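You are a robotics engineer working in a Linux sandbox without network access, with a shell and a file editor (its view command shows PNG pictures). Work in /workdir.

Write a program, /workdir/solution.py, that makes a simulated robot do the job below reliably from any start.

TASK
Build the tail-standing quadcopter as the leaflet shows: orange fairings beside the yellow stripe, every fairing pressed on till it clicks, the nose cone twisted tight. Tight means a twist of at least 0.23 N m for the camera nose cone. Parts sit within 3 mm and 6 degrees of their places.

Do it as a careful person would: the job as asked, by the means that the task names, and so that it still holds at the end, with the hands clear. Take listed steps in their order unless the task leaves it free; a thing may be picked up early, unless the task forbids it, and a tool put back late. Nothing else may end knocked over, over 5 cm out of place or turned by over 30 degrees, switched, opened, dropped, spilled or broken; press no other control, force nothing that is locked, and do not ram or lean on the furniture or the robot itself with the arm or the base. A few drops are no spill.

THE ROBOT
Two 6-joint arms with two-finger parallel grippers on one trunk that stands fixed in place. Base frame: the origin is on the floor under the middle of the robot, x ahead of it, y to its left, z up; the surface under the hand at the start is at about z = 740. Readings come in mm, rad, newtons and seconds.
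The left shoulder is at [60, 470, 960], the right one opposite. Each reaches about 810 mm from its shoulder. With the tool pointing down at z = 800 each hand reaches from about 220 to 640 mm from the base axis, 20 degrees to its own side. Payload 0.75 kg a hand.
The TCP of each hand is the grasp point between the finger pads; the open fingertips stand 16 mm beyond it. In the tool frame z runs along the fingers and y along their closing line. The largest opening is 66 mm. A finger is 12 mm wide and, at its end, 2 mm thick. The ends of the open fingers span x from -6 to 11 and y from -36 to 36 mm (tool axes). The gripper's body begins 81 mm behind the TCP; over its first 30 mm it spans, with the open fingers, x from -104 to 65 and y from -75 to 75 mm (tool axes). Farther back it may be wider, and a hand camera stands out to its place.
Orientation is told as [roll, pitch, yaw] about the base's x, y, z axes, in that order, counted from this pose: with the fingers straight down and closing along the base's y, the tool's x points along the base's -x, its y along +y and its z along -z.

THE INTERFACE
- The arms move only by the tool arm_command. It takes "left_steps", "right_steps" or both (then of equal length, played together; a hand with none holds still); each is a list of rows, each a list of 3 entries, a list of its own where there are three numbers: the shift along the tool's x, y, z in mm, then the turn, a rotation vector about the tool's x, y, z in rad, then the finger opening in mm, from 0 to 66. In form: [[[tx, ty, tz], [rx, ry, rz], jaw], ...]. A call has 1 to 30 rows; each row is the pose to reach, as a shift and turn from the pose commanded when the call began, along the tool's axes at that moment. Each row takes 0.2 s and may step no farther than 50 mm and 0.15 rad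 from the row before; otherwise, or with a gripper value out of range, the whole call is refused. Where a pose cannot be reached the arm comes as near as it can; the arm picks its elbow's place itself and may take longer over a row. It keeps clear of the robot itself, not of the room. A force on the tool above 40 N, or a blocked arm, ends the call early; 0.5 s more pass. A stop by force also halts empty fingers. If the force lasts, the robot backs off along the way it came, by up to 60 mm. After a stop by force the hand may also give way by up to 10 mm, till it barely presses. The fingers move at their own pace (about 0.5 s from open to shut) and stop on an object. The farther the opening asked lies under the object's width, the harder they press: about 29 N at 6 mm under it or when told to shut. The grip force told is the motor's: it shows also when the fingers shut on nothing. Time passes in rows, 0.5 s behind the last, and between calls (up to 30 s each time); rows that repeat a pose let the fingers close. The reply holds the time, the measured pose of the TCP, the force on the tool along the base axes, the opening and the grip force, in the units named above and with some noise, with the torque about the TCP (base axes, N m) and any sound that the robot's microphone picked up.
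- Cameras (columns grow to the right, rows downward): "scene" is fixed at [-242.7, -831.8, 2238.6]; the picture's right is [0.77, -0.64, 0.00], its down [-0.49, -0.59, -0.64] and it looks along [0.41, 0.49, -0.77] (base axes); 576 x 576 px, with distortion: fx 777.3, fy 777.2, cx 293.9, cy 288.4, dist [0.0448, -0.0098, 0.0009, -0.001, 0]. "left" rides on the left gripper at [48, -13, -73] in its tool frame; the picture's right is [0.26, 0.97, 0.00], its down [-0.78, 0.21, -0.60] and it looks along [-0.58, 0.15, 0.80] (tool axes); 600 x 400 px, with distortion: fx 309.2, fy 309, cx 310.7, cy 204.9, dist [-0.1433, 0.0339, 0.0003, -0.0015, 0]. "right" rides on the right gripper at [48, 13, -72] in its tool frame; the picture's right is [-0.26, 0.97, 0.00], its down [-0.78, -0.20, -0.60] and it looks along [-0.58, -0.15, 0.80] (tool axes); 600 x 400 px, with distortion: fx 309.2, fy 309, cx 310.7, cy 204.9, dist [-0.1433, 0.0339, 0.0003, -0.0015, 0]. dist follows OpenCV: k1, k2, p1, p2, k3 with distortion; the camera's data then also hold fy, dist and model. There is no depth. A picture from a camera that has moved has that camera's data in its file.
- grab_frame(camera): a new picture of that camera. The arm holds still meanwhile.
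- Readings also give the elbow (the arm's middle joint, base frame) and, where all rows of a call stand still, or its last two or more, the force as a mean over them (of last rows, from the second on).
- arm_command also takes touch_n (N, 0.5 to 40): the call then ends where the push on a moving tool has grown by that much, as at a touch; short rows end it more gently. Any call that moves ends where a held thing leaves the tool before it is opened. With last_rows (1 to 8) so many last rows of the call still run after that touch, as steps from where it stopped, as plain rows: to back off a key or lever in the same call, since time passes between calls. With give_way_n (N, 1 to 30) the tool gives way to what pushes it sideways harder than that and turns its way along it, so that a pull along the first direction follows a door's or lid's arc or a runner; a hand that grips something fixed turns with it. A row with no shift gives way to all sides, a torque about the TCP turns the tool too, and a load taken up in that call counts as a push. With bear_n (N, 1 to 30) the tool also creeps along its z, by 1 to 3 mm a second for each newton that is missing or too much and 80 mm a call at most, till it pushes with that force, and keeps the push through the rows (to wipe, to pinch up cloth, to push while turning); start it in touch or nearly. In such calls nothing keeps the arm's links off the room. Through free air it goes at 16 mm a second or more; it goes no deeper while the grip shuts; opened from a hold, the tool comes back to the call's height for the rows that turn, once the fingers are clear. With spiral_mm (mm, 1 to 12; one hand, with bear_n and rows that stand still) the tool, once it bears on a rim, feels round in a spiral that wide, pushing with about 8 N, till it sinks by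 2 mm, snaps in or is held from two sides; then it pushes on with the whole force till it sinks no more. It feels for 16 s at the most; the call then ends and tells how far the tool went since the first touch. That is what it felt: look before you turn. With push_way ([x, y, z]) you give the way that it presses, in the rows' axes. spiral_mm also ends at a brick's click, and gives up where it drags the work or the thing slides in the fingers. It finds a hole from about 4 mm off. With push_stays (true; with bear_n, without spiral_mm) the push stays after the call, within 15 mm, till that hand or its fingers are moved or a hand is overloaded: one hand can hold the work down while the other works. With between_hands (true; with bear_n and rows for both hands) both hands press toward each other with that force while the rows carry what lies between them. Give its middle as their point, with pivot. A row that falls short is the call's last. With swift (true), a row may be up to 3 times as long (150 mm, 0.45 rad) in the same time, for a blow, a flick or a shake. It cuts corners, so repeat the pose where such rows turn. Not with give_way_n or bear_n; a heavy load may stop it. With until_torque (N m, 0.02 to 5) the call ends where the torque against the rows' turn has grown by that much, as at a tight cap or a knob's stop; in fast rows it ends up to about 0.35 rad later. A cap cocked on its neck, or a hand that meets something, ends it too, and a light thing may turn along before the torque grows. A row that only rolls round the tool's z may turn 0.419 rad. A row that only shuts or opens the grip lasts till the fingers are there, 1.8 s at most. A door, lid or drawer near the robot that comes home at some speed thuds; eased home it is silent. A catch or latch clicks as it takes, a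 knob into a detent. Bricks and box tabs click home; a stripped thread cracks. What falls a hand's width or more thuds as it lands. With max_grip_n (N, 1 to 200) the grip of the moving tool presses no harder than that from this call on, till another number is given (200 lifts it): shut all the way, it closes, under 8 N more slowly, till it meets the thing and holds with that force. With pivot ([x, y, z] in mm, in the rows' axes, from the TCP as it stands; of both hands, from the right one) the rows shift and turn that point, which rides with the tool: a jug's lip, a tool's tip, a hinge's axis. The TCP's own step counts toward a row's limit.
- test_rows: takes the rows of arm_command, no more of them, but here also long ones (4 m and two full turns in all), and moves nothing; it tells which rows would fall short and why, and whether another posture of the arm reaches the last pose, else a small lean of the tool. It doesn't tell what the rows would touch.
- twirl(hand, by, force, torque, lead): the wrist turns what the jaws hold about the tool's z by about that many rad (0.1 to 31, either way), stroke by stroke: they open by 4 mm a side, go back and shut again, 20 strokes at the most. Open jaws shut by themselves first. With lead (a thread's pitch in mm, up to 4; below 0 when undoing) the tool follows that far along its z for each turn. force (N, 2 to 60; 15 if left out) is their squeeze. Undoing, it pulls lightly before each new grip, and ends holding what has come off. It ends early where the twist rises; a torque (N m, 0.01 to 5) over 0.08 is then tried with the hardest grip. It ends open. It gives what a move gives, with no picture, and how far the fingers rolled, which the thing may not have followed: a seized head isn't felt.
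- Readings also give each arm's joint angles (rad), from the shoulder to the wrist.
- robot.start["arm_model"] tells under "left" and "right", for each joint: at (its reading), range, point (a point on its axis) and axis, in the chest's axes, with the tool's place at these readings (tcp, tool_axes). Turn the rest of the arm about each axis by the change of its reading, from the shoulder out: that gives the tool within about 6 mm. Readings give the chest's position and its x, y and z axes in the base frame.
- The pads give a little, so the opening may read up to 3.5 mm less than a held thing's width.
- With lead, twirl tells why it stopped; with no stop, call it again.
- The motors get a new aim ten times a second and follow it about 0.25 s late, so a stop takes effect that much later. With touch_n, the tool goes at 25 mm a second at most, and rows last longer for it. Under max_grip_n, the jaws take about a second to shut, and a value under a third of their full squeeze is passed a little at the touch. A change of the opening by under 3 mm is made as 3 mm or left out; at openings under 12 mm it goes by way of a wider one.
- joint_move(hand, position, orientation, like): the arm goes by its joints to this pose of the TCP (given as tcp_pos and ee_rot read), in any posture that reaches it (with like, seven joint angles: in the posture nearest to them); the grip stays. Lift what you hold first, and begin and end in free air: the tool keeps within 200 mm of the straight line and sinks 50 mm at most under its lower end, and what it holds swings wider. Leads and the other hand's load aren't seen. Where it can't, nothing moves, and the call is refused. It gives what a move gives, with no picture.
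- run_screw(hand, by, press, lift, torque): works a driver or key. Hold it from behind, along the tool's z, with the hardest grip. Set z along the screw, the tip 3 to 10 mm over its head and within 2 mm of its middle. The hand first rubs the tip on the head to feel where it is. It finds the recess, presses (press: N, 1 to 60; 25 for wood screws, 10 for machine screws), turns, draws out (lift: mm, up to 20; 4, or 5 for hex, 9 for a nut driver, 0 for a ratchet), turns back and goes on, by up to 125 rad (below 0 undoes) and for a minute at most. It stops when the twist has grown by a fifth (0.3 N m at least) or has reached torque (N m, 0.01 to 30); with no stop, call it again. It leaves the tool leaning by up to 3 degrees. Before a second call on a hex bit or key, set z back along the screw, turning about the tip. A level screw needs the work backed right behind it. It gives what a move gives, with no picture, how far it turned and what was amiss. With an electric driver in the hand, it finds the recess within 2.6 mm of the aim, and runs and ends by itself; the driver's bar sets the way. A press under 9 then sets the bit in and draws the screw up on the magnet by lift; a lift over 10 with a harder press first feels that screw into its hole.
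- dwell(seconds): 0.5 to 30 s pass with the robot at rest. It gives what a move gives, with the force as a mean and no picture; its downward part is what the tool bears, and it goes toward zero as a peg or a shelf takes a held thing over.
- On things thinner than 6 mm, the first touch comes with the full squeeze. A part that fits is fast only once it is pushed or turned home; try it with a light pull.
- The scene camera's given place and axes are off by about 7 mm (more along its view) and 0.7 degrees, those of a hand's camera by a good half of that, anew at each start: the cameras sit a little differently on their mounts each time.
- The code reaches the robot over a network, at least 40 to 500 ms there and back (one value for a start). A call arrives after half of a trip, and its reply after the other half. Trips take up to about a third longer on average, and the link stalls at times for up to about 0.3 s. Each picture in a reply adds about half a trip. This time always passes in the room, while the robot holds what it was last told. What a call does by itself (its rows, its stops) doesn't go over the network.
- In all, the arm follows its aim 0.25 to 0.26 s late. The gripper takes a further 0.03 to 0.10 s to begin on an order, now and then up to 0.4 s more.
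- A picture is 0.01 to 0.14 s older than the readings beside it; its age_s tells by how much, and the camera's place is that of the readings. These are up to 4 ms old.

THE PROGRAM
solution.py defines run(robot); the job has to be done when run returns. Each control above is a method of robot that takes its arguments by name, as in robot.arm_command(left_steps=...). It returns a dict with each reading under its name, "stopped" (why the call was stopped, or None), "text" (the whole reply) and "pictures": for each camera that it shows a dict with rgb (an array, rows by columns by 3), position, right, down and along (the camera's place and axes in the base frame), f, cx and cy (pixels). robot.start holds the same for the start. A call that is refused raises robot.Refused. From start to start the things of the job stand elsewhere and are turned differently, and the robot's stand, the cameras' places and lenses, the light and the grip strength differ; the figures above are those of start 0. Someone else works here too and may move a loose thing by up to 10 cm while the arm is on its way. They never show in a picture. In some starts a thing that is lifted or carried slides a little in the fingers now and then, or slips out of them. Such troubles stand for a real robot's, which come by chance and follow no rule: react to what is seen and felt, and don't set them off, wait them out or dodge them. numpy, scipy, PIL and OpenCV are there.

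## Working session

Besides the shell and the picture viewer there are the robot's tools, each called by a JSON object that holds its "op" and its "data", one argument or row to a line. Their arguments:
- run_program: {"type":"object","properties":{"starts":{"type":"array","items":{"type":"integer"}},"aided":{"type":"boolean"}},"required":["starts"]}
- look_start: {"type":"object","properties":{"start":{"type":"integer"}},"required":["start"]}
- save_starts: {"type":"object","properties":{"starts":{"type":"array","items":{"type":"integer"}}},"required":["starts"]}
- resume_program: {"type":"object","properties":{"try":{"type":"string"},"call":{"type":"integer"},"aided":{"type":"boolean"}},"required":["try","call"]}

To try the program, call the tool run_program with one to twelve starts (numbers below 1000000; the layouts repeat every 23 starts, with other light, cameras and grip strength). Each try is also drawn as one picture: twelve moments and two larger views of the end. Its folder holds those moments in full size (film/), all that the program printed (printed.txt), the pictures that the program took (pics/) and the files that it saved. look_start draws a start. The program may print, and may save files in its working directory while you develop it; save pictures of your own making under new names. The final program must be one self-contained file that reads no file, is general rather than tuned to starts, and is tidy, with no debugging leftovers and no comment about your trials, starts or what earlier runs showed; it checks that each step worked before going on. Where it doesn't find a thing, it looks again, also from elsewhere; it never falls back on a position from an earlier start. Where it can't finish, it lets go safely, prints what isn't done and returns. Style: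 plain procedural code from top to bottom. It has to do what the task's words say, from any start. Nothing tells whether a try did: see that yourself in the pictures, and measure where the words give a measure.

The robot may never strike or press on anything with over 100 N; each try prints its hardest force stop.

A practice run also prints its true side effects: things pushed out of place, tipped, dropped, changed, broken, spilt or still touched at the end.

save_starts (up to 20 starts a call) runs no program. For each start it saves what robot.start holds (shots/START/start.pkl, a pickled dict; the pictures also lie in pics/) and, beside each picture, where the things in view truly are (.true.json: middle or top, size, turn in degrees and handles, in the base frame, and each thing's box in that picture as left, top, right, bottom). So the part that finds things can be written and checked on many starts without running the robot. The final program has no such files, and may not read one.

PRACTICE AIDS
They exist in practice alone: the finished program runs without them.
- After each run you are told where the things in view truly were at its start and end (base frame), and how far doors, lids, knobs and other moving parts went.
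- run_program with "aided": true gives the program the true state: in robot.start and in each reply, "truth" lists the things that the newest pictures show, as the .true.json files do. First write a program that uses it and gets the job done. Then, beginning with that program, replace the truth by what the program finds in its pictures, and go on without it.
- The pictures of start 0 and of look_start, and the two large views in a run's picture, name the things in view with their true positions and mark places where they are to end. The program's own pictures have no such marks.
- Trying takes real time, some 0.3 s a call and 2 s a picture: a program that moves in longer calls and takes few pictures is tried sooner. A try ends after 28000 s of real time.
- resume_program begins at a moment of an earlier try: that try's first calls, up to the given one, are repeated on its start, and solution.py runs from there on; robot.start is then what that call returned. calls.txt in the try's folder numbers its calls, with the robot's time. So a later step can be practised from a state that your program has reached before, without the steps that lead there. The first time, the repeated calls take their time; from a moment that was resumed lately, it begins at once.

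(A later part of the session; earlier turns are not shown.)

```bash
cd /workdir && cat src/arm.py src/calib.py src/hand.py
```

```text
# ---------------------------------------------------------------- the arms and their errors

HANDS = ('left', 'right')
TABLE_HEIGHT = 740.0
DOWN = np.diag([-1.0, 1.0, -1.0])
UPPER_ARM, FOREARM, HAND_LENGTH, ELBOW_OFFSET = 305.85, 300.0, 199.75, 0.19595
JOINT_SIGNS = {'left': np.array([-1, 1, 1, -1, 1, -1]), 'right': np.ones(6)}
JOINT_LOW = np.array([-2.0, -1.6, 0.0, -2.95, 0.12, -2.95])
JOINT_HIGH = np.array([2.0, 1.215, 2.9, 2.95, 2.15, 2.95])
# Per arm: offsets of the six joints, shift and turn of its base, shift and turn of its camera on the mount.
ARM_ERRORS = np.r_[0.025, 0.008, 0.008, 0.06, 0.03, 0.04, [5, 5, 2], [0.007] * 3, [3] * 3, [0.006] * 3]

# How far the joints give, in rad per N m, and how far an aim must lead to move them when they bear no load.
GIVE = np.array([0.005, 0.003, 0.003, 0.010, 0.008, 0.015])
STICTION = np.array([0.0036, 0.0028, 0.0028, 0.002, 0.002, 0.004])

world = {}
arms = {}


def other(hand):
    return HANDS[1 - HANDS.index(hand)]


def chain(hand, q, errors=np.zeros(18)):
    """Tool pose, joint axes and points on them, for joint readings q and the given errors of the arm."""
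    q = q + errors[:6]
    shoulder = arms[hand]['shoulder'] + errors[6:9]
    base = turn(errors[9:12]) @ Rz(q[0])
    forearm = base @ Ry(q[1] + q[2])
    rolled = forearm @ Rz(q[3])
    R = rolled @ Ry(q[4]) @ Rz(q[5])
    elbow = shoulder + base @ Ry(q[1] + ELBOW_OFFSET)[:, 2] * UPPER_ARM
    wrist = elbow + forearm[:, 2] * FOREARM
    axes = np.array([base[:, 2], base[:, 1], base[:, 1], forearm[:, 2], rolled[:, 1], R[:, 2]])
    return pose(wrist + R[:, 2] * HAND_LENGTH, R), axes, np.array([shoulder, shoulder, elbow, wrist, wrist, wrist])


def turn_slopes(axes, points, place):
    """Nudges of a pose at place, one column for a unit turn about each axis."""
    return np.vstack([np.cross(axes, place - points).T, axes.T])


def tool_at(hand, q):
    return chain(hand, q, arms[hand]['errors'])[0]


def tool_pose(hand):
    return tool_at(hand, arms[hand]['q'])


def camera_mount(hand):
    return nudged(arms[hand]['mount'], arms[hand]['errors'][12:])


def camera_slopes(hand, q, place):
    """Nudges of a pose at place that rides with the camera, one column for each error of the arm."""
    tool, axes, points = chain(hand, q, arms[hand]['errors'])
    eye = (tool @ camera_mount(hand))[:3, 3]
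    shifts = np.eye(6)[:, :3]
    return np.hstack([turn_slopes(axes, points, place), shifts, turn_slopes(np.eye(3), points[0], place),
                      shifts @ tool[:3, :3], turn_slopes(tool[:3, :3].T, eye, place)])


def joints_for(hand, T, reach=601.0):
    """Joint readings that put the true tool at T, or None."""
    errors = arms[hand]['errors']
    T = inv(pose(arms[hand]['shoulder'] + errors[6:9], turn(errors[9:12]))) @ T
    wrist = T[:3, 3] - HAND_LENGTH * T[:3, 2]
    span = np.linalg.norm(wrist)
    if not 200 < span < reach:
        return None
    bend = np.arccos((span ** 2 - UPPER_ARM ** 2 - FOREARM ** 2) / (2 * UPPER_ARM * FOREARM))
    rise = np.arctan2(np.hypot(*wrist[:2]), wrist[2]) - np.arctan2(FOREARM * np.sin(bend), UPPER_ARM + FOREARM * np.cos(bend))
    base = np.arctan2(wrist[1], wrist[0])
    M = (Rz(base) @ Ry(rise + bend)).T @ T[:3, :3]
    q = np.array([base, rise - ELBOW_OFFSET, bend + ELBOW_OFFSET, np.arctan2(M[1, 2], M[0, 2]),
                  np.arccos(np.clip(M[2, 2], -1, 1)), np.arctan2(M[2, 1], -M[2, 0])]) - errors[:6]
    return q if np.all((q > JOINT_LOW) & (q < JOINT_HIGH)) else None


def leaning(heading, lean, roll=0.0):
    """Tool axes with the fingers leaning from the vertical toward the heading."""
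    return Rz(heading) @ Ry(-lean) @ DOWN @ Rz(roll)


def read_pose(hand, reply):
    return pose(reply[hand + '_tcp_pos'], Rotation.from_euler('xyz', reply[hand + '_ee_rot']).as_matrix() @ DOWN)


def take_readings(reply):
    """Keep the reply; the coarse joint readings are sharpened by the finer reading of the tool's pose."""
    world['reply'] = reply
    scale = np.repeat([1 / 0.12, 1 / 0.001], 3)
    for hand in HANDS:
        q = np.delete(reply[hand + '_joint angles'], 2) * JOINT_SIGNS[hand]
        T, axes, points = chain(hand, q)
        J = turn_slopes(axes, points, T[:3, 3]) * scale[:, None]
        arms[hand]['q'] = q + np.linalg.solve(J.T @ J + np.eye(6) / 0.0015 ** 2, J.T @ (gap(read_pose(hand, reply), T) * scale))
        arms[hand]['width'] = reply[hand + '_gripper_width']
    return reply


def begin(robot):
    start = robot.start
    world.clear()
    world.update(robot=robot, sightings=[], things=[], heard='', ready=False)
    world['jig'] = world['first_jig'] = pose((0, 0, TABLE_HEIGHT))
    for hand in HANDS:
        arms[hand] = dict(shoulder=np.round(np.add(start['chest position'], start['arm_model'][hand]['point'][1])),
                          mount=inv(read_pose(hand, start)) @ make_view(start['pictures'][hand])['told'],
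                          errors=np.zeros(18), jaw=66.0, held=None, adrift=True)
    take_readings(start)
    for hand in HANDS:
        arms[hand]['aim'] = arms[hand]['q'].copy()


# ---------------------------------------------------------------- moving

def rows_between(hand, first, last, pace):
    """Joint vectors from first to last, so close that each makes a row."""
    for count in itertools.count(1):
        path = [first + (last - first) * k / count for k in range(count + 1)]
        poses = [chain(hand, q)[0] for q in path]
        steps = np.array([gap(b, a) for a, b in zip(poses, poses[1:])])
        longest = max(np.linalg.norm(steps[:, :3], axis=1).max() / pace, np.linalg.norm(steps[:, 3:], axis=1).max() / 0.14)
        if longest <= 1 and np.abs(last - first).max() / count < 0.2:
            return path[1:]


def play(hand, aims, pace=45.0, hold=0):
    """Lead the arm's aim through these joint vectors. Tells whether all rows ran."""
    arm = arms[hand]
    if arm['adrift']:
        settle(hand)
    path = [q for a, b in zip([arm['aim']] + list(aims), aims) for q in rows_between(hand, a, b, pace)]
    path += path[-1:] * hold
    for first in range(0, len(path), 28):
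        part = path[first:first + 28]
        back = inv(chain(hand, arm['aim'])[0])
        steps = [back @ chain(hand, q)[0] for q in part]
        rows = [[S[:3, 3].tolist(), turn_of(S[:3, :3]).tolist(), float(arm['jaw'])] for S in steps]
        reply = take_readings(world['robot'].arm_command(**{hand + '_steps': rows}))
        world['heard'] += reply['text'].partition('heard')[2]
        arm['aim'] = part[-1]
        if reply['stopped'] or 'approached as far as' in reply['text']:
            arm.update(aim=arm['q'] + dead_band(hand, arm['q'])[0], adrift=True)
            return False
    return True


def settle(hand):
    """Make the arm's aim known again after a call that ended early: a move by the joints sets it outright."""
    arm, robot = arms[hand], world['robot']
    arm.update(aim=arm['q'] + dead_band(hand, arm['q'])[0], adrift=False)
    T = chain(hand, arm['aim'])[0]
    try:
        take_readings(robot.joint_move(hand=hand, position=T[:3, 3].tolist(),
                                       orientation=Rotation.from_matrix(T[:3, :3] @ DOWN).as_euler('xyz').tolist(),
                                       like=np.insert(arm['aim'] * JOINT_SIGNS[hand], 2, 0).tolist()))
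    except robot.Refused:
        arm['aim'] = arm['q'].copy()


def dead_band(hand, q):
    """Middle and half width of the range of aims, counted from q, in which sag and friction keep the joints at q."""
    tool, axes, points = chain(hand, q)
    loads = ((7.85, (points[0] + points[2]) / 2, 2), (7.16, (points[2] + points[3]) / 2, 3), (7.06, apply(tool, [-15, 0, -105]), 6))
    torque = sum(-weight / 1000 * turn_slopes(axes, points, place)[2] * (np.arange(6) < joints) for weight, place, joints in loads)
    return -GIVE * torque, STICTION + 0.0015 * np.abs(torque)


def aims_for(hand, path, start):
    """Aims that lead the joints along the path by as much as sag and friction hold them back."""
    aims, at = [], start
    for q in path:
        way = np.sign(q - at) * (np.abs(q - at) > 0.0006)
        middle, half = dead_band(hand, q)
        aims.append(q + middle + way * half)
        at = np.where(way != 0, q, at)
    return aims


def drive(hand, path, pace=45.0, hold=1):
    return play(hand, aims_for(hand, path, arms[hand]['q']), pace, hold)


def within_reach(hand, T, reach=602.0):
    """T, drawn level toward the shoulder as far as the arm's length demands."""
    wrist = T[:3, 3] - HAND_LENGTH * T[:3, 2] - arms[hand]['shoulder'] - arms[hand]['errors'][6:9]
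    excess = np.hypot(*wrist[:2]) - np.sqrt(max(reach ** 2 - wrist[2] ** 2, 0))
    return pose(-max(excess, 0) * unit(wrist * [1, 1, 0])) @ T


def straight(hand, first, last, step=12.0):
    """Joint vectors along the straight way between two tool poses, or None where part of it is out of reach."""
    way = gap(last, first)
    count = int(max(np.linalg.norm(way[:3]) / step, np.linalg.norm(way[3:]) / 0.1)) + 1
    path = [joints_for(hand, within_reach(hand, nudged(first, way * k / count), 603.5), 604.0) for k in range(1, count + 1)]
    return None if any(q is None for q in path) else path


def glide(hand, goal, step=12.0, hold=1):
    path = straight(hand, tool_pose(hand), goal, step)
    return path is not None and drive(hand, path, hold=hold)


def hover(hand, goal, point, tolerance, tries, rise=10.0):
    """Come down onto the goal over and over, each time allowing for the last miss, till a point of the tool is in its place.

    Every joint arrives moving, and the same way each time, so that its friction acts alike. Tells whether it came near."""
    arm = arms[hand]
    q, over, under = (joints_for(hand, within_reach(hand, raised(goal, height), 604.0), 604.5) for height in (0, rise, -8))
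    if joints_for(hand, goal, 604.0) is None or over is None or under is None:
        return False
    back = np.where(under > q, -1, 1) * np.maximum(np.abs(over - q), [0.005, 0.005, 0.006, 0.012, 0.012, 0.012])
    aims = aims_for(hand, [q + share * back for share in (1, 0.6, 0.35, 0.15, 0)], q)
    tool, axes, points = chain(hand, q, arm['errors'])
    J = turn_slopes(axes, points, apply(tool, point))[:3]
    trim = np.zeros(6)
    for k in range(tries):
        if not play(hand, [aim + trim for aim in aims[:1] + aims], hold=2):
            return False
        miss = apply(tool_pose(hand), point) - apply(goal, point)
        if np.hypot(*miss[:2]) < tolerance * (1 + 0.1 * k) and abs(miss[2]) < 1.2:
            break
        trim -= 0.7 * J.T @ np.linalg.solve(J @ J.T + 30.0 ** 2 * np.eye(3), np.clip(miss, -3, 3))
    note('hover', k + 1, miss)
    return np.linalg.norm(miss) < 4


def ease(hand, shift):
    """Go on by a small shift from where the tool is, keeping the lead that the joints have."""
    arm = arms[hand]
    start = tool_pose(hand)
    path = straight(hand, start, pose(shift) @ start, 2.0)
    return path is not None and play(hand, [q + arm['aim'] - arm['q'] for q in path], hold=1)


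def bear(hand, force, point, base, rows=3):
    """Push down on a point of the tool with a force in N, by leading the aim beyond base as far as the joints give."""
    arm = arms[hand]
    tool, axes, points = chain(hand, arm['q'])
    aim = base - GIVE * turn_slopes(axes, points, apply(tool, point))[2] * force / 1000
    return play(hand, [arm['aim'] + (aim - arm['aim']) * (k + 1) / rows for k in range(rows)], hold=2)


def set_jaw(hand, opening):
    arms[hand]['jaw'] = opening
    return play(hand, [arms[hand]['aim']], hold=3)


# ---------------------------------------------------------------- looking, and learning the arms' errors

def look(camera):
    """A new picture, with the camera put where all that has been learned says that it is."""
    view = make_view(world['robot'].grab_frame(camera=camera)['pictures'][camera])
    view['camera'] = camera
    if camera in HANDS:
        view['q'] = arms[camera]['q'].copy()
        view['T'] = tool_pose(camera) @ camera_mount(camera)
        view['free'] = finger_free(camera, view)
    else:
        view['T'][:3, 3] += world['jig'][:3, 3] - world['first_jig'][:3, 3]
    for hand in HANDS:
        if arms[hand]['held']:
            arms[hand]['held']['T'] = tool_pose(hand) @ arms[hand]['held']['grip']
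    return view


def jig_spread(hand, q):
    """Covariance of the jig's pose as this arm's camera will find it."""
    J = sighting_slopes(hand, q)
    return J @ world['spread'] @ J.T + spread_of(0.4, 0.003)


def sighting_slopes(hand, q):
    J = np.zeros((6, 40))
    J[:, 18 * HANDS.index(hand):][:, :18] = camera_slopes(hand, q, world['jig'][:3, 3])
    J[:, 36:] = -np.eye(6)[:, [0, 1, 2, 5]]
    return J


def calibrate():
    """Fit the errors of both arms and the jig's place to all sightings of the jig."""
    prior = np.diag(1 / np.r_[ARM_ERRORS, ARM_ERRORS, 30, 30, 3, 0.2] ** 2)
    before = world['jig']
    for _ in range(3):
        x = np.r_[arms['left']['errors'], arms['right']['errors'], gap(world['jig'], world['first_jig'])[[0, 1, 2, 5]]]
        known, pull = prior.copy(), -prior @ x
        for hand, q, seen, weight in world['sightings']:
            misfit = gap(tool_at(hand, q) @ camera_mount(hand) @ seen, world['jig'])
            J = sighting_slopes(hand, q)
            trust = weight / (1 + misfit @ weight @ misfit / 60) if len(world['sightings']) > 10 else weight
            known += J.T @ trust @ J
            pull -= J.T @ trust @ misfit
        world['spread'] = np.linalg.inv(known)
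        x = x + world['spread'] @ pull
        arms['left']['errors'], arms['right']['errors'] = x[:18], x[18:36]
        world['jig'] = nudged(world['first_jig'], np.r_[x[36:39], 0, 0, x[39]])
    for thing in world['things']:
        thing['T'] = pose((world['jig'] - before)[:3, 3]) @ thing['T']


def likely_poses(view, shape, T, spread, count):
    """Poses drawn from the spread around T and slid across the picture to where the edges fit best."""
    _, points, _, normals = visible_edges(view, shape, T, [(shape, T)])
    pick = np.linspace(0, len(points) - 1, min(len(points), 200)).astype(int)
    points, normals = points[pick], normals[pick]
    middle = apply(T, points.mean(0))
    depth = apply(inv(view['T']), middle)[2]
    steps = np.arange(-10, 11, 2.5)
    shifts = np.stack(np.meshgrid(steps, steps), -1).reshape(-1, 1, 2)
    trials = []
    for step in np.random.default_rng(len(world['sightings'])).multivariate_normal(np.zeros(6), spread, count):
        score = edge_score(view, pixels_of(view, apply(nudged(T, step), points)) + shifts, normals, 2.5)
        step[:3] += view['T'][:3, :2] @ shifts[score.argmax(), 0] * depth / view['lens']['f']
        trials.append((score.max(), nudged(T, step)))
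    return [T for _, T in sorted(trials, key=lambda trial: -trial[0])[:5]]


def sight_jig(view):
    """Find the jig in a hand camera's picture and learn from it. Tells whether it was seen well."""
    hand, jig = view['camera'], world['jig']
    spread = jig_spread(hand, view['q'])
    doubt = np.sqrt(np.trace(spread[:3, :3]))
    starts = [jig] + (likely_poses(view, JIG, jig, 1.5 * spread, int(min(150 * doubt, 4000))) if doubt > 3 else [])
    fit = max((match([view], JIG, T, 4 * spread, (), (6, 5, 4, 3, 2, 1.5), jig) for T in starts), key=lambda fit: fit['count'])
    note('jig', hand, doubt, fit['share'], fit['count'])
    if fit['share'] < 0.55 or fit['count'] < 150:
        return False
    top = np.eye(6)
    top[:3, 3:] = np.cross([0, 0, 110], np.eye(3)).T
    noise = 6 * np.linalg.inv(fit['known'] + np.linalg.inv(spread_of(20, 0.2))) + top @ spread_of(0.2, 0.0008) @ top.T
    seen = inv(view['T']) @ fit['T']
    world['sightings'].append((hand, view['q'], seen, np.linalg.inv(noise)))
    calibrate()
    view['T'] = world['jig'] @ inv(seen)
    return True


def viewpoint(hand, target, heading, dip, distance, roll=0.0):
    """Tool pose from which the hand's camera looks at the target along the heading, dipping by this angle."""
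    axes = Rz(heading) @ Ry(np.pi / 2 + dip) @ Rz(np.pi / 2 + roll)
    camera = pose(target - distance * axes[:, 2], axes @ Rx(-0.2))
    return camera @ inv(camera_mount(hand))


# ---------------------------------------------------------------- the gripper's shape

def finger_shape(side):
    """One finger in tool axes, with the inner face of its tip at y = 0."""
    shape = new_shape()
    sections = ((-1.2, 7.8, 0, 2.4, 16.7), (-13.8, 14.8, 3.3, 16.5, -17), (-20.8, 19, 5.4, 23.5, -35), (-27, 22, 7.5, 26.5, -50))
    blade = [(x, y, z) for x0, x1, y0, y1, z in sections for x in (x0, x1) for y in (y0, y1)]
    knuckle = [(18.3 + 9.6 * np.cos(a), y, -49.7 + 9.6 * np.sin(a)) for a in np.arange(12) * np.pi / 6 for y in (7, 26.5)]
    for corners in (blade, knuckle):
        add_hull(shape, np.array(corners) * [1, side, 1])
    return shape


FINGERS = {side: finger_shape(side) for side in (-1, 1)}


def fingers_of(hand):
    return [(FINGERS[side], tool_pose(hand) @ pose((0, side * arms[hand]['width'] / 2, 0))) for side in (-1, 1)]


def finger_free(hand, view):
    """The part of a hand camera's picture that its own fingers leave free."""
    doubt = np.sqrt(np.diag(world['spread'])[18 * HANDS.index(hand):][12:15].max())
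    return cv2.distanceTransform(1 - cover(view, fingers_of(hand)), cv2.DIST_L2, 3) > 3 + 7 * doubt


FINGER_BALLS = np.array([(x, y, z, r) for xs, y, z, r in (
    ((1, 5.5), 1.5, 14.5, 2.2), ((-1, 3, 7), 3, 9, 3.2), ((-3, 2, 7), 5, 2, 4.5), ((-5, 1, 7), 7.3, -7, 5.8),
    ((-7, 0.5, 8), 10, -17, 7.5), ((-10, 0, 9), 13, -30, 9.5), ((-16, 0, 17), 17, -47, 11.5), ((-8, 11), 17, -65, 14)) for x in xs])
PALM_BALLS = np.array([(x, y, -92, 17) for x in (-3, 11) for y in range(-60, 61, 20)]
                      + [(x, y, -82, 14) for x in (35, 52) for y in (-14, 0, 14)]
                      + [(-83, y, -115, 32) for y in (-8, 8)] + [(-45, 0, -118, 22), (-8, 0, -125, 34), (-5, 0, -160, 38), (0, 0, -200, 42)])


# The room that is wanted around each sphere of the two fingers, the palm and the arm.
MARGINS = np.repeat([6.0, 15.0, 30.0], [2 * len(FINGER_BALLS), len(PALM_BALLS), 12])
TRUNK = new_shape()
add_hull(TRUNK, list(itertools.product((-300, 200), (-700, 700), (600, 845))))


def balls_of(hand, q, width):
    """Spheres (x, y, z, radius) that cover the gripper and the arm."""
    tool, _, points = chain(hand, q, arms[hand]['errors'])
    finger = FINGER_BALLS + [0, width / 2, 0, 0]
    balls = np.vstack([finger, finger * [1, -1, 1, 1], PALM_BALLS])
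    balls[:, :3] = apply(tool, balls[:, :3])
    share = np.linspace(0.15, 1, 6)[:, None]
    links = [np.c_[points[a] + share * (points[b] - points[a]), np.full(6, radius)] for a, b, radius in ((3, 2, 42), (2, 1, 60))]
    return np.vstack([balls] + links)


def balls_in(shape, T):
    """Points at the middles and corners of a body's hulls, as spheres without size."""
    points = np.vstack([np.vstack([corners[::len(corners) // 24 + 1], middle]) for _, middle, _, corners in shape['hulls']])
    return np.c_[apply(T, points), np.zeros(len(points))]


def solids_of(bodies):
    """The planes, middles and radii of the bodies' hulls, in the base frame."""
    hulls = [(planes @ inv(T), apply(T, middle), radius) for shape, T in bodies for planes, middle, radius, _ in shape['hulls']]
    planes, middles, radii = zip(*hulls)
    return planes, np.array(middles), np.array(radii)


def gaps(balls, solids, enough=30.0):
    """How far each sphere is from the nearest solid, or enough."""
    planes, middles, radii = solids
    least = np.full(len(balls), enough)
    for k in np.flatnonzero((cdist(balls[:, :3], middles) - balls[:, 3:] - radii < enough).any(0)):
        least = np.minimum(least, (balls[:, :3] @ planes[k][:, :3].T + planes[k][:, 3]).max(1) - balls[:, 3])
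    return least
```

```bash
cd /workdir && cat src/find.py
```

```text
# ---------------------------------------------------------------- finding things by colour and outline

def corners_of(shape):
    return np.vstack([hull[3] for hull in shape['hulls']])


def resting(shape, up):
    """The pose in which a body rests on the table, with its middle over the origin and this direction of its own upward."""
    up = unit(np.array(up, float))
    across = unit(np.cross(up, [1e-6, 0, 1]))
    R = np.array([np.cross(across, up), across, up])
    return pose([*-(R @ middle_of(shape))[:2], -(corners_of(shape) @ up).min()], R)


def is_lying(T):
    return T[2, 2] < 0.7


def stuffing_of(shape):
    """Points spread evenly through the inside of a body."""
    corners = corners_of(shape)
    points = np.random.default_rng(0).uniform(corners.min(0), corners.max(0), (20000, 3))
    inside = [(points @ planes[:, :3].T + planes[:, 3]).max(1) < -1 for planes, _, _, _ in shape['hulls']]
    return points[np.any(inside, 0)][:200]


def kind_of(shape, tint, count, period, span, standing, *fallen):
    """period is the turn after which it looks the same (0: any), and span the range of turns in which its outline is sought.
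    standing lists its upright pose on the table, and fallen the directions of its own that point up when it has fallen over."""
    shape['stuffing'] = stuffing_of(shape)
    return dict(shape=shape, tint=tint, count=count, period=period, span=span, rests=standing + [resting(shape, up) for up in fallen])


FULL, QUARTER_TURN = 2 * np.pi, np.pi / 2
KINDS = dict(
    jig=kind_of(JIG, 'solid', 1, FULL, 0, [pose()]),
    leaflet=kind_of(LEAFLET, 'solid', 1, FULL, 1.4, [pose((-70, 0, 0))]),
    stand=kind_of(STAND, 'white', 1, np.pi, np.pi, [pose()]),
    battery=kind_of(BATTERY, 'blue', 1, QUARTER_TURN, QUARTER_TURN, [pose()], (1, 0, 0)),
    orange=kind_of(FAIRING, 'orange', 2, 0, 0, [pose()], (1, 0, 0)),
    cone=kind_of(CONE, 'dark', 1, FULL, 0, [pose()], (1, 0, 0)),
    white=kind_of(FAIRING, 'white', 2, 0, 0, [pose()], (1, 0, 0)),
    wing=kind_of(WING, 'dark', 4, FULL, FULL, [pose((-45, 0, 0))], (0.169, 1, 0), (0.169, -1, 0)),
    motor=kind_of(MOTOR, 'solid', 4, 0, 0, [], (1, 0, 0.143)))
TABLE_X, TABLE_Y = (240, 900), (-640, 560)
WORK_SPACE = new_shape()
add_hull(WORK_SPACE, list(itertools.product(TABLE_X, TABLE_Y, (0, 80))))


def table_grid(step):
    return np.array([(x, y, world['jig'][2, 3]) for x in np.arange(*TABLE_X, step) for y in np.arange(*TABLE_Y, step)])


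def above(value, level, width):
    return np.clip((value - level) / width + 0.5, 0, 1)


def tints(view):
    """For each colour that matters, how well every pixel has it; colours are judged against that of the table."""
    if 'tints' not in view:
        level = np.log(view['tone'] + 4)
        points = table_grid(15)
        points = points[in_picture(view, pixels_of(view, points)) & ~hidden(points, view['T'][:3, 3], bodies_but(), 2.0)]
        table = sample(level, pixels_of(view, points)[None])[0] if len(points) else np.zeros((0, 3))
        table = table[table[:, 0] - table[:, 2] < -0.12]
        colours = world.setdefault(('table', view['camera']), [])
        if len(table) >= (200 if colours else 20):
            colours.append(np.median(table, 0))
        level -= np.median(colours or [np.log([85, 100, 112])], 0).astype(np.float32)
        light, warmth = level.mean(2), level[..., 0] - level[..., 2]
        lime = level[..., 1] - (level[..., 0] + level[..., 2]) / 2
        dark = above(warmth - 3 * lime - 0.15 * light, 0.24, 0.16) * above(-light, 0.2, 0.2)
        dark *= above(-warmth, -0.36, 0.12) * above(warmth, -0.2, 0.15)
        white = above(warmth, 0.17, 0.12) * above(-warmth, -0.7, 0.2) * above(light + 4 * lime, -0.65, 0.3)
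        view['tints'] = dict(dark=dark, white=white, solid=np.maximum(dark, above(warmth, 0.14, 0.12)),
                             orange=above(warmth, 0.9, 0.3), blue=above(-warmth, 0.2, 0.15),
                             yellow=above(warmth, 0.9, 0.3) * above(lime, 0.12, 0.1))
    return view['tints']


def things_of(*kinds):
    return [thing for thing in world['things'] if thing['kind'] in kinds]


def thing_at(*seat):
    return next((thing for thing in world['things'] if thing['seat'] == seat), None)


def add_thing(kind, T, seat=None):
    """seat is None on the table, misses lists the holds with which a move failed, and done tells that it is fitted for good."""
    world['things'].append(dict(kind=kind, T=T, seat=seat, misses=[], done=False))
    return world['things'][-1]


def forget(*gone):
    world['things'] = [thing for thing in world['things'] if not any(thing is lost for lost in gone)]


def missing(kind):
    return KINDS[kind]['count'] - len(things_of(kind))


def bodies_but(*left_out):
    """The jig and all known things, each as (shape, pose)."""
    things = [thing for thing in world['things'] if not any(thing is gone for gone in left_out)]
    return [(JIG, world['jig'])] + [(KINDS[thing['kind']]['shape'], thing['T']) for thing in things]


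def on_level(view, pixel, height):
    """The point at this height that a pixel shows."""
    eye, ray = view['T'][:3, 3], view['T'][:3, :3] @ rays_of(view['lens'], pixel)[0]
    return eye + ray * (height - eye[2]) / min(ray[2], -1e-3)


def colour_maps(view, kind, others):
    """What each pixel is worth inside a thing's outline, and what it costs just outside."""
    free = view['free'] & (cv2.dilate(cover(view, others), np.ones((3, 3), np.uint8)) == 0)
    if view['camera'] == 'scene':
        free &= cover(view, [(WORK_SPACE, pose((0, 0, world['jig'][2, 3])))]) > 0
    tint = tints(view)[KINDS[kind]['tint']] * free
    return np.dstack([2 * tint - free, tint]).astype(np.float32)


def slide(view, shape, poses, maps, reach, size=16):
    """Slide each pose across the table by up to reach mm. Gives the best fit of an outline to the colours, and its pose."""
    middle = apply(poses[0], middle_of(shape))
    centre = pixels_of(view, middle)
    shapes = [outlines(view, shape, T) for T in poses]
    if not all(shapes):
        return -1.0, poses[0]
    zoom = size / max(np.abs(polygon - centre).max() for polygons in shapes for polygon in polygons)
    half, rim = size + size // 8, np.ones((size // 4 + 1,) * 2, np.uint8)
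    steps = int(reach * zoom * view['lens']['f'] / apply(inv(view['T']), middle)[2] + 0.7)
    patch = cv2.warpAffine(maps, np.c_[zoom * np.eye(2), half + steps - zoom * centre], (2 * (half + steps) + 1,) * 2)
    gain, loss = cv2.split(patch)
    best = (-np.inf,)
    for T, polygons in zip(poses, shapes):
        inside = filled([(polygon - centre) * zoom + half for polygon in polygons], (2 * half + 1,) * 2).astype(np.float32)
        around = cv2.dilate(inside, rim) - inside
        score = (cv2.matchTemplate(gain, inside / inside.sum(), cv2.TM_CCORR)
                 - cv2.matchTemplate(loss, around / around.sum(), cv2.TM_CCORR))
        if score.max() > best[0]:
            best = score.max(), T, np.array(np.unravel_index(score.argmax(), score.shape))[::-1] - steps
    return best[0], pose(on_level(view, centre + best[2] / zoom, middle[2]) - middle) @ best[1]


def search(view, kind, rests, others):
    """Poses on the table at which the picture may show a thing of this kind beside the other bodies, with their scores."""
    shape = KINDS[kind]['shape']
    maps = colour_maps(view, kind, others)
    middle, extent = middle_of(shape), max(hull[2] for hull in shape['hulls'])
    step = max(60.0, 0.6 * extent)
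    seen = cv2.integral(maps[..., 1])
    found = []
    for rest in rests:
        span = FULL if is_lying(rest) else KINDS[kind]['span']
        yaws = np.arange(-span / 2, span / 2 + 0.01, np.pi / 9)
        for cell in table_grid(step):
            X = apply(inv(view['T']), cell + [0, 0, apply(rest, middle)[2]])
            if X[2] < max(50.0, 0.7 * np.hypot(X[0], X[1])):
                continue
            scale, centre = view['lens']['f'] / X[2], project(view['lens'], X)
            (u0, v0), (u1, v1) = np.clip([centre - 0.6 * step * scale, centre + 0.6 * step * scale], 0, maps.shape[1::-1]).astype(int)
            if seen[v1, u1] + seen[v0, u0] - seen[v0, u1] - seen[v1, u0] < 0.3 * (min(extent, 0.6 * step) * scale) ** 2:
                continue
            score, T = slide(view, shape, [pose(cell, Rz(yaw)) @ rest for yaw in yaws], maps, 0.6 * step)
            for fine in (0.15, 0.06):
                if score > 0.1:
                    spins = [0] if len(yaws) == 1 else fine * np.array([0, -1, 1, -2, 2])
                    score, T = slide(view, shape, [turned(T, spin, middle) for spin in spins], maps, 0.3 * extent, 32)
            x, y, _ = apply(T, middle)
            if score > 0.2 and TABLE_X[0] < x < TABLE_X[1] and TABLE_Y[0] < y < TABLE_Y[1]:
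                found.append((score, T))
    best = []
    for score, T in sorted(found, key=lambda entry: -entry[0]):
        if all(np.abs(gap(T, better) / [4, 4, 4, 0.1, 0.1, 0.1]).max() > 1 for _, better in best):
            best.append((score, T))
    return best[:8 * len(rests)]


def sharpness(view, T):
    """Pixels to the millimetre at a pose."""
    return view['lens']['f'] / np.linalg.norm(T[:3, 3] - view['T'][:3, 3])


def showing(view, shape, T, others):
    """The pixels at which points spread through a body show, and what share of those points they are."""
    points = apply(T, shape['stuffing'])
    X = apply(inv(view['T']), points)
    pixels = project(view['lens'], X)
    seen = np.flatnonzero((X[:, 2] > 0.6 * np.hypot(X[:, 0], X[:, 1])) & in_picture(view, pixels, 1))
    seen = seen[~hidden(points[seen], view['T'][:3, 3], others, 0.5)]
    return pixels[seen].round().astype(int), len(seen) / len(points)


def measure(view, kind, T, others, shift=4.0, spin=0.1, rise=0.7):
    """Lay a resting thing's edges on the picture. Adds how much of it shows, and how much of that has its colour."""
    shape = KINDS[kind]['shape']
    spread = np.diag([shift, shift, rise, 0.002, 0.002, spin if KINDS[kind]['period'] or is_lying(T) else 1e-4]) ** 2
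    far = np.clip((1.5 * max(shift, rise) + 1) * sharpness(view, T), 2.5, 9)
    fit = match([view], shape, T, spread, others, np.geomspace(far, 1.5, 5))
    pixels, fit['shown'] = showing(view, shape, fit['T'], others)
    fit['colour'] = tints(view)[KINDS[kind]['tint']][pixels[:, 1], pixels[:, 0]].mean() if len(pixels) else 0.0
    return fit


def best_guess(view, kind, others):
    """The best fit of a thing of this kind on the table beside the other bodies, or None. Only close pictures show fallen things."""
    close = view['camera'] in HANDS and world['ready']
    best = None
    for score, T in search(view, kind, [rest for rest in KINDS[kind]['rests'] if close or not is_lying(rest)], others):
        if not is_lying(T) or sharpness(view, T) > 0.7:
            fit = measure(view, kind, T, others, 10.0 if kind == 'leaflet' else 4.0)
            fit['worth'] = score + fit['share'] * min(1, 0.5 + fit['shown'])
            sound = fit['share'] > 0.45 and fit['colour'] > 0.6 and fit['worth'] > (best['worth'] if best else 0.85)
            if sound and gaps(balls_in(KINDS[kind]['shape'], fit['T']), solids_of(others)).min() > -7:
                best = fit
    return best


def discover(view, kind):
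    """Add the thing of this kind that the picture shows best among those not yet known. Tells whether there is one."""
    fit = best_guess(view, kind, bodies_but())
    if fit:
        add_thing(kind, fit['T'])
        note('found', view['camera'], kind, fit['T'][:3, 3], fit['T'][:3, 2], fit['worth'], fit['share'])
    return fit is not None
```

```bash
cd /workdir && cat src/plan.py
```

```text
# ---------------------------------------------------------------- where parts go, and how a hand gets them there

TIP = np.array([3.3, 0, 13])
LOOK_BACK = 95.0
LEANS, WING_LEANS = (12, 24, 33, 40, 46, 51, 56, 62, 68), (0, 10, 20, 30, 38, 45, 51, 56, 61, 66)
RIGHTING_LEANS, SHIFTING_LEANS = (44, 50, 56, 62), (75, 90, 105, 120, 135)


def pinch(point, headings, leans, width, openings, cost=0.0, lying=False):
    """Grasps with the fingertips at a point of a part; T is the tool's pose in the part's frame.

    width is what the jaws then read, and openings are the roomy and the tight one to come with."""
    angles = itertools.product(headings, np.radians(leans), (0, np.pi) if lying else (0,))
    return [dict(T=pose(point - R @ TIP, R), point=np.array(point, float), width=width, openings=openings, cost=cost, lying=lying)
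            for R in itertools.starmap(leaning, angles)]


CONE_HEADINGS = np.arange(24) * np.pi / 12
FAIRING_GRASPS = (pinch((0, 0, 14), [0], LEANS, 33.6, (48, 41)) + pinch((0, 0, 23), [0], LEANS, 33.6, (48, 41), 1)
                  + pinch((0, 0, 15), [0], RIGHTING_LEANS + SHIFTING_LEANS, 33.6, (52, 44), lying=True))
GRASPS = dict(
    wing=(pinch((24, 0, 26), [0, np.pi], WING_LEANS, 11.4, (32, 21)) + pinch((20, 0, 37), [0, np.pi], WING_LEANS, 11.4, (32, 21), 0.4)
          + pinch((26.9, 3, 24), [-QUARTER_TURN], RIGHTING_LEANS + (75, 90), 52.5, (66, 62), lying=True)
          + pinch((26.9, -3, 24), [QUARTER_TURN], RIGHTING_LEANS + (75, 90), 52.5, (66, 62), lying=True)),
    motor=(pinch((0, 0, 13), [0], LEANS, 12.3, (27, 20)) + pinch((0, 0, 13), [0], RIGHTING_LEANS + (68,), 12.3, (36, 24), lying=True)
           + pinch((0, 0, -11), [0], SHIFTING_LEANS, 20.5, (42, 32), lying=True)),
    orange=FAIRING_GRASPS,
    white=FAIRING_GRASPS,
    battery=(pinch((0, 0, 58), [0], LEANS, 26.8, (46, 39)) + pinch((0, 0, 66), [0], LEANS, 26.8, (46, 39), 1)
             + pinch((0, 0, 58), [-0.3, 0.3], LEANS, 26.8, (46, 39), 3) + pinch((0, 0, 66), [-0.3, 0.3], LEANS, 26.8, (46, 39), 4)
             + pinch((0, 0, 45), [0], RIGHTING_LEANS + SHIFTING_LEANS, 26.8, (46, 39), lying=True)),
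    cone=(pinch((0, 0, 22), CONE_HEADINGS, LEANS, 54.5, (66, 62)) + pinch((0, 0, 33), CONE_HEADINGS, LEANS, 54.5, (66, 62), 1)
          + pinch((0, 0, 43), CONE_HEADINGS, LEANS, 54.5, (66, 62), 3)
          + pinch((0, 0, 26), [np.pi], RIGHTING_LEANS + SHIFTING_LEANS, 54.5, (66, 62), lying=True)))
# The point of each part that leads into its seat.
FEET = dict(dict.fromkeys(GRASPS, (0, 0, 0)), wing=(2.1, 0, 0), motor=(0, 0, MOTOR_FOOT))
# For each sort of seat, in mm above a part's place there: where its foot meets the rim, how far down it must
# come to be surely in, and how far down it must be led before it may be let go.
SEATS = dict(slot=(71, 58, 50), ring=(22.4, 18, 1), stand=(22.4, 18, 1), cap=(FLANGE_TOP, 2.8, 0), bay=(56, 52, 25), nose=(6, 4.4, 3),
             table=(0, 0, 0))


def table_seat(T):
    return 'table', tuple(T.flat)


def seat_pose(seat):
    """Where a part ends in a seat."""
    sort, k = seat
    if sort == 'table':
        return np.reshape(k, (4, 4))
    if sort == 'stand':
        return things_of('stand')[0]['T'] @ pose((STAND_SEATS[k], 0, STAND_HEIGHT))
    if sort == 'ring':
        return levelled(thing_at('slot', k)['T'] @ pose((RING_PLACE, 0, RING_HEIGHT)))
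    if sort == 'cap':
        return levelled(thing_at('ring', k)['T'])
    if sort == 'slot':
        return world['fuselage'] @ pose(R=Rz(DIAGONALS[k])) @ pose((RAIL_PLACE, 0, SLOT_FLOOR))
    if sort == 'bay':
        return world['fuselage'] @ pose((0, 0, BAY_FLOOR), Rz(DIAGONALS[0]))
    return world['fuselage'] @ pose((0, 0, SHOULDER_RING), Rz(QUARTER_TURN))


def steps():
    """The leaflet's steps as (kind, seat); within each step the seats far from the robot come first."""
    far_first = sorted(range(4), key=lambda k: -(Rz(world['stripe'] + DIAGONALS[k])[:2, 0] @ [1, 0.1]))
    return ([('wing', ('slot', k)) for k in far_first] + [('motor', ('ring', k)) for k in far_first]
            + [('orange' if np.cos(DIAGONALS[k]) < 0 else 'white', ('cap', k)) for k in far_first]
            + [('battery', ('bay', 0)), ('cone', ('nose', 0))])


def vacant_seats(kind):
    """The seats for a kind of part that exist by now and are empty."""
    seats = [('stand', k) for k in range(4) if kind == 'motor' and things_of('stand')]
    bearers = dict(ring='slot', cap='ring')
    if world['ready']:
        seats += [(sort, k) for part, (sort, k) in steps() if part == kind and (sort not in bearers or thing_at(bearers[sort], k))]
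    return [seat for seat in seats if not thing_at(*seat)]


def holds_for(kind, lying, leans=None):
    """Holds (hand, number of the grasp) for a standing or a lying part, if wanted only those that lean within a range of degrees."""
    low, high = leans or (0, 180)
    return [(hand, number) for hand in HANDS for number, grasp in enumerate(GRASPS[kind])
            if grasp['lying'] == lying and low - 1 < np.degrees(np.arccos(-grasp['T'][2, 2])) < high + 1]


def backed(T, distance):
    """A tool pose drawn back along the fingers; a hand that leans far over its camera is righted a little on the way."""
    lean = np.arccos(np.clip(-T[2, 2], -1, 1)) * (T[2, 0] < 0)
    return T @ pose((0, 0, -distance), Ry(0.45 * max(lean - 0.45, 0) * distance / LOOK_BACK))


def strain(q):
    """How awkward a posture is: nearly stretched, with a straight wrist, or much twisted."""
    beyond = np.maximum([0.75 - q[2], 0.55 - q[4], q[4] - 1.9, abs(q[3]) - 1.1, abs(q[5]) - 1.5], 0)
    return ((beyond / [0.22, 0.22, 0.2, 1.0, 1.0]) ** 2).sum()


def crowding(hand, q, opening, solids, slack=0.0):
    """How tight the room around the hand is; endless where it might touch."""
    balls = balls_of(hand, q, opening)
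    room = (np.minimum(gaps(balls, solids), balls[:, 2] - balls[:, 3] - world['jig'][2, 3] + 0.2 * MARGINS) + slack) / MARGINS
    fingers = 2 * len(FINGER_BALLS)
    lack = np.maximum([1 - room[:fingers].min(), 1 - room[fingers:].min()], 0)
    return np.inf if lack.max() > 0.75 else 4 * (lack ** 2).sum()


def station_cost(hand, tool, rise, opening, width, solids, limit=np.inf, slack=0.0):
    """The cost of opening and shutting the fingers at a tool pose that the hand reaches along them or from rise mm above."""
    reach = 602.0 + 0.7 * slack
    q = joints_for(hand, tool, reach)
    over = None if q is None else joints_for(hand, raised(tool, rise), reach + 0.5)
    if over is None:
        return np.inf
    cost = max(strain(q), strain(over)) + 0.7 * (1 + tool[2, 2])
    if cost < limit:
        cost += max(crowding(hand, q, jaws, solids, slack) for jaws in (opening, width))
    for distance in (25, 55, LOOK_BACK):
        q = joints_for(hand, backed(tool, distance), reach) if cost < limit else None
        if q is None:
            return np.inf
        cost += 0.3 * crowding(hand, q, opening, solids, slack)
    return cost


def best_station(hand, kind, T, grasp, rise, solids, tight, slack=0.0):
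    """The best way to have a part at T in this grasp: its cost, the turn of the part about its axis, and the jaws' opening."""
    spins = np.arange(0, FULL - 0.01, KINDS[kind]['period'] or np.pi / 24)
    tools = T @ np.array([pose(R=Rz(spin)) for spin in spins]) @ grasp['T']
    spans = np.linalg.norm(tools[:, :3, 3] - HAND_LENGTH * tools[:, :3, 2] - arms[hand]['shoulder'], axis=1)
    best = np.inf, 0.0, 66
    for k in np.argsort(spans):
        if spans[k] < 620 and tools[k, 2, 2] < -0.3 and abs(tools[k, 2, 1]) < 0.3:
            for opening, extra in zip(grasp['openings'], (0, tight)):
                if extra < best[0]:
                    cost = station_cost(hand, tools[k], rise, opening, grasp['width'], solids, best[0] - extra, slack)
                    best = min(best, (cost + extra, spins[k], opening))
    return best


def stations(kind, T, sort, holds, solids, tight=1.0):
    """The best station for each of the holds that will do for a part's pose in a sort of seat."""
    rim, _, free = SEATS[sort]
    found = {}
    for hand, number in holds:
        if np.linalg.norm(T[:3, 3] - arms[hand]['shoulder']) < 850:
            cost, spin, opening = best_station(hand, kind, raised(T, free), GRASPS[kind][number], rim - free + 10, solids, tight)
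            if cost < np.inf:
                found[hand, number] = cost + GRASPS[kind][number]['cost'], spin, opening
    return found


def least_cost(options):
    return min(options.values(), default=(np.inf,))[0]


def surroundings(*left_out, more=()):
    return solids_of(bodies_but(*left_out) + [(TRUNK, pose())] + list(more))


def pickings(thing, solids):
    """The stations for picking a part up; holds that failed on it cost more."""
    sort = thing['seat'][0] if thing['seat'] else 'table'
    found = stations(thing['kind'], thing['T'], sort, holds_for(thing['kind'], is_lying(thing['T'])), solids)
    return {hold: (cost + 0.5 * len(thing['misses']) + thing['misses'].count(hold), *rest) for hold, (cost, *rest) in found.items()}


def stopovers(kind, rest, solids):
    """Free seats in which a part may wait, upright or in another rest, each with a cost for nearness to other things."""
    if kind == 'motor' and rest is None:
        return [(seat, 0.0) for seat in vacant_seats(kind)]
    period = KINDS[kind]['period'] if rest is None else FULL
    found = []
    for x, y in itertools.product(range(295, 600, 55), range(-480, 481, 60)):
        for yaw in np.arange(0, period - 0.01, np.pi / 6) if period else [0.0]:
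            T = pose((x, y, world['jig'][2, 3]), Rz(yaw)) @ (pose() if rest is None else rest)
            room = gaps(balls_in(KINDS[kind]['shape'], T), solids, 70.0).min()
            if room > 22:
                found.append((table_seat(T), ((70 - room) / 45) ** 2))
    return found


def cheapest(options, count):
    """The cheapest few holds of each hand."""
    ranked = sorted(options, key=options.get)
    return [hold for hand in HANDS for hold in [hold for hold in ranked if hold[0] == hand][:count]]


def move_of(cost, thing, hold, station, seat):
    grasp = GRASPS[thing['kind']][hold[1]]
    grasp = dict(grasp, T=pose(R=Rz(station[1])) @ grasp['T'])
    return dict(cost=cost, thing=thing, hold=hold, hand=hold[0], grasp=grasp, opening=station[2], seat=seat)


def cheapest_move(moves):
    return min(filter(None, moves), key=lambda move: move['cost'], default=None)


def plan_stopover(thing, picking, onward, rest=None, future=()):
    """The best move to a stopover from which one of the onward holds, each with its further cost, can take the part."""
    kind, solids, later = thing['kind'], surroundings(thing), surroundings(thing, more=future)
    first, best = cheapest(picking, 4), None
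    for stop, nearness in sorted(stopovers(kind, rest, later) if picking else [], key=lambda entry: entry[1]):
        limit = best['cost'] - 0.1 - least_cost(picking) - nearness if best else np.inf
        holds = [hold for hold in onward if onward[hold] < limit]
        further = min((cost + onward[hold] for hold, (cost, _, _) in stations(kind, seat_pose(stop), stop[0], holds, later).items()), default=np.inf)
        if further < limit:
            putting = stations(kind, seat_pose(stop), stop[0], first, solids)
            best = cheapest_move([best] + [move_of(picking[hold][0] + cost + nearness + further, thing, hold, picking[hold], stop)
                                           for hold, (cost, _, _) in putting.items()])
    return best


def plan_move(things, seat):
    """The next move that brings one of the standing things toward the seat: straight there, or to a stopover first."""
    kind = things[0]['kind']
    placing = stations(kind, seat_pose(seat), seat[0], holds_for(kind, False), surroundings(thing_at(*seat)), 0.3)
    picks = [(thing, pickings(thing, surroundings(thing))) for thing in things]
    best = cheapest_move(move_of(station[0] + placing[hold][0], thing, hold, station, seat)
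                         for thing, picking in picks for hold, station in picking.items() if hold in placing)
    thing, picking = min(picks, key=lambda pick: least_cost(pick[1]))
    if least_cost(picking) + least_cost(placing) + 2.5 < (best['cost'] if best else np.inf):
        detour = plan_stopover(thing, picking, {hold: placing[hold][0] + 2.5 for hold in cheapest(placing, 3)})
        best = cheapest_move([best, detour and detour['seat'] != seat and detour])
    return best


def finished_shapes():
    """The wings and fairings as they will stand on the fuselage."""
    wings = [seat_pose(('slot', k)) for k in range(4)]
    return [(WING, T) for T in wings] + [(FAIRING, T @ pose((RING_PLACE, 0, RING_HEIGHT))) for T in wings]


def loose_parts():
    return [thing for thing in things_of(*GRASPS) if thing['seat'] is None]


def plan_opening(thing, picking):
    """A move that stands a part up in the open or, if it lies awkwardly for that, lays it down better."""
    kind, future = thing['kind'], finished_shapes()
    easy = [hold for hold in holds_for(kind, False, (30, 33)) if GRASPS[kind][hold[1]]['cost'] == 0]
    easy = dict.fromkeys(easy[::len(easy) // 8 + 1], 0.0)
    if not is_lying(thing['T']):
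        return plan_stopover(thing, picking, easy, None, future)
    righting = holds_for(kind, True, (0, 68))
    move = plan_stopover(thing, {hold: picking[hold] for hold in righting if hold in picking}, easy, None, future)
    if move is None or move['cost'] > 7:
        move = cheapest_move([move, plan_stopover(thing, picking, dict.fromkeys(holds_for(kind, True, (56, 56)), 4.0), rest_of(thing), future)])
    return move


def plan_clearing(thing):
    """A move that sets a part in the open or, where no hand gets at it, the neighbour that is most in the way."""
    picking = pickings(thing, surroundings(thing))
    moves = [plan_opening(thing, picking)]
    if moves[0] is None or least_cost(picking) > 4:
        neighbours = [near for near in loose_parts() if near is not thing and np.linalg.norm((near['T'] - thing['T'])[:3, 3]) < 170]
        gains = [(least_cost(pickings(thing, surroundings(thing, near))), np.linalg.norm((near['T'] - thing['T'])[:3, 3]), k)
                 for k, near in enumerate(neighbours)]
        for cost, _, k in sorted(gains):
            if moves[0] is None or cost < least_cost(picking) - 2:
                move = plan_opening(neighbours[k], pickings(neighbours[k], surroundings(neighbours[k])))
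                if move:
                    return move
    return moves[0]


def shut_in_part():
    """A part that can hardly be picked up once the wings stand on the fuselage, the one that is easiest now."""
    costs = []
    for thing in loose_parts():
        if thing['kind'] != 'wing':
            later = least_cost(pickings(thing, surroundings(thing, more=finished_shapes())))
            now = least_cost(pickings(thing, surroundings(thing))) if later > 2.5 else later
            if later == np.inf or later > now + 1.5:
                costs.append((now, thing))
    return min(costs, key=lambda entry: entry[0], default=(0, None))[1]


# ---------------------------------------------------------------- travelling

def moving_balls(hand, q):
    """Spheres for the arm and for what it holds."""
    arm = arms[hand]
    balls = balls_of(hand, q, max(arm['jaw'], arm['width']))
    held = arm['held']
    return np.vstack([balls, balls_in(KINDS[held['kind']]['shape'], tool_at(hand, q) @ held['grip'])]) if held else balls


def ascent(hand, q, floor):
    """Joint vectors that lead up from q till the hand and its load are above the floor."""
    balls, T = moving_balls(hand, q), tool_at(hand, q)
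    height = floor - (balls[:, 2] - balls[:, 3]).min()
    return straight(hand, T, within_reach(hand, raised(T, height), 600.0), 25.0) if height > 3 else []


def travel(hand, goal):
    """Go up, across and down to a joint vector, no higher than is needed to pass over everything."""
    arm, table = arms[hand], world['jig'][2, 3]
    solids = surroundings(arm['held'])
    apart = balls_of(other(hand), arms[other(hand)]['q'], 66)
    best = 0.0, None
    for floor in (100, 165, 220, 290):
        up, down = ascent(hand, arm['q'], table + floor), ascent(hand, goal, table + floor)
        if up is None or down is None:
            continue
        first, last = ([arm['q']] + up)[-1], ([goal] + down)[-1]
        across = np.linspace(first, last, int(np.abs(last - first).max() / 0.04) + 2)
        room = min([30.0] + [5 * gaps(moving_balls(hand, q), solids).min() for q in up + down])
        for k, q in enumerate(across):
            balls = moving_balls(hand, q)
            spare = min(gaps(balls, solids).min(), (balls[:, 2] - balls[:, 3]).min() - table - 70,
                        (cdist(balls[:, :3], apart[:, :3]) - balls[:, 3:] - apart[:, 3]).min())
            room = min(room, spare * (2 if k in (0, len(across) - 1) else 1))
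        if room > best[0]:
            best = room, up + [first, last] + down[::-1] + [goal]
        if room > 20:
            break
    note('travel', floor, best[0])
    return best[1] is not None and drive(hand, best[1], 35.0 if arm['held'] else 45.0)


def rest_posture(hand, eye):
    """A posture beside the table in which the arm hides least of it from the eye."""
    rays = unit(table_grid(50) - eye)

    def shade(q):
        balls = balls_of(hand, q, 66)
        return (np.linalg.norm(np.cross(rays[:, None], balls[:, :3] - eye), axis=2) < balls[:, 3] + 15).any(1).sum() + abs(q[0])

    side = np.sign(arms[hand]['shoulder'][1])
    return min((np.array([side * swing, tilt, 2.15, 0, 1.3, 0]) for swing in (0.3, 0.6, 0.9, 1.2) for tilt in (-0.75, -0.45)), key=shade)


def park(hand):
    return np.abs(arms[hand]['q'] - arms[hand]['rest']).max() < 0.1 or travel(hand, arms[hand]['rest'])
```

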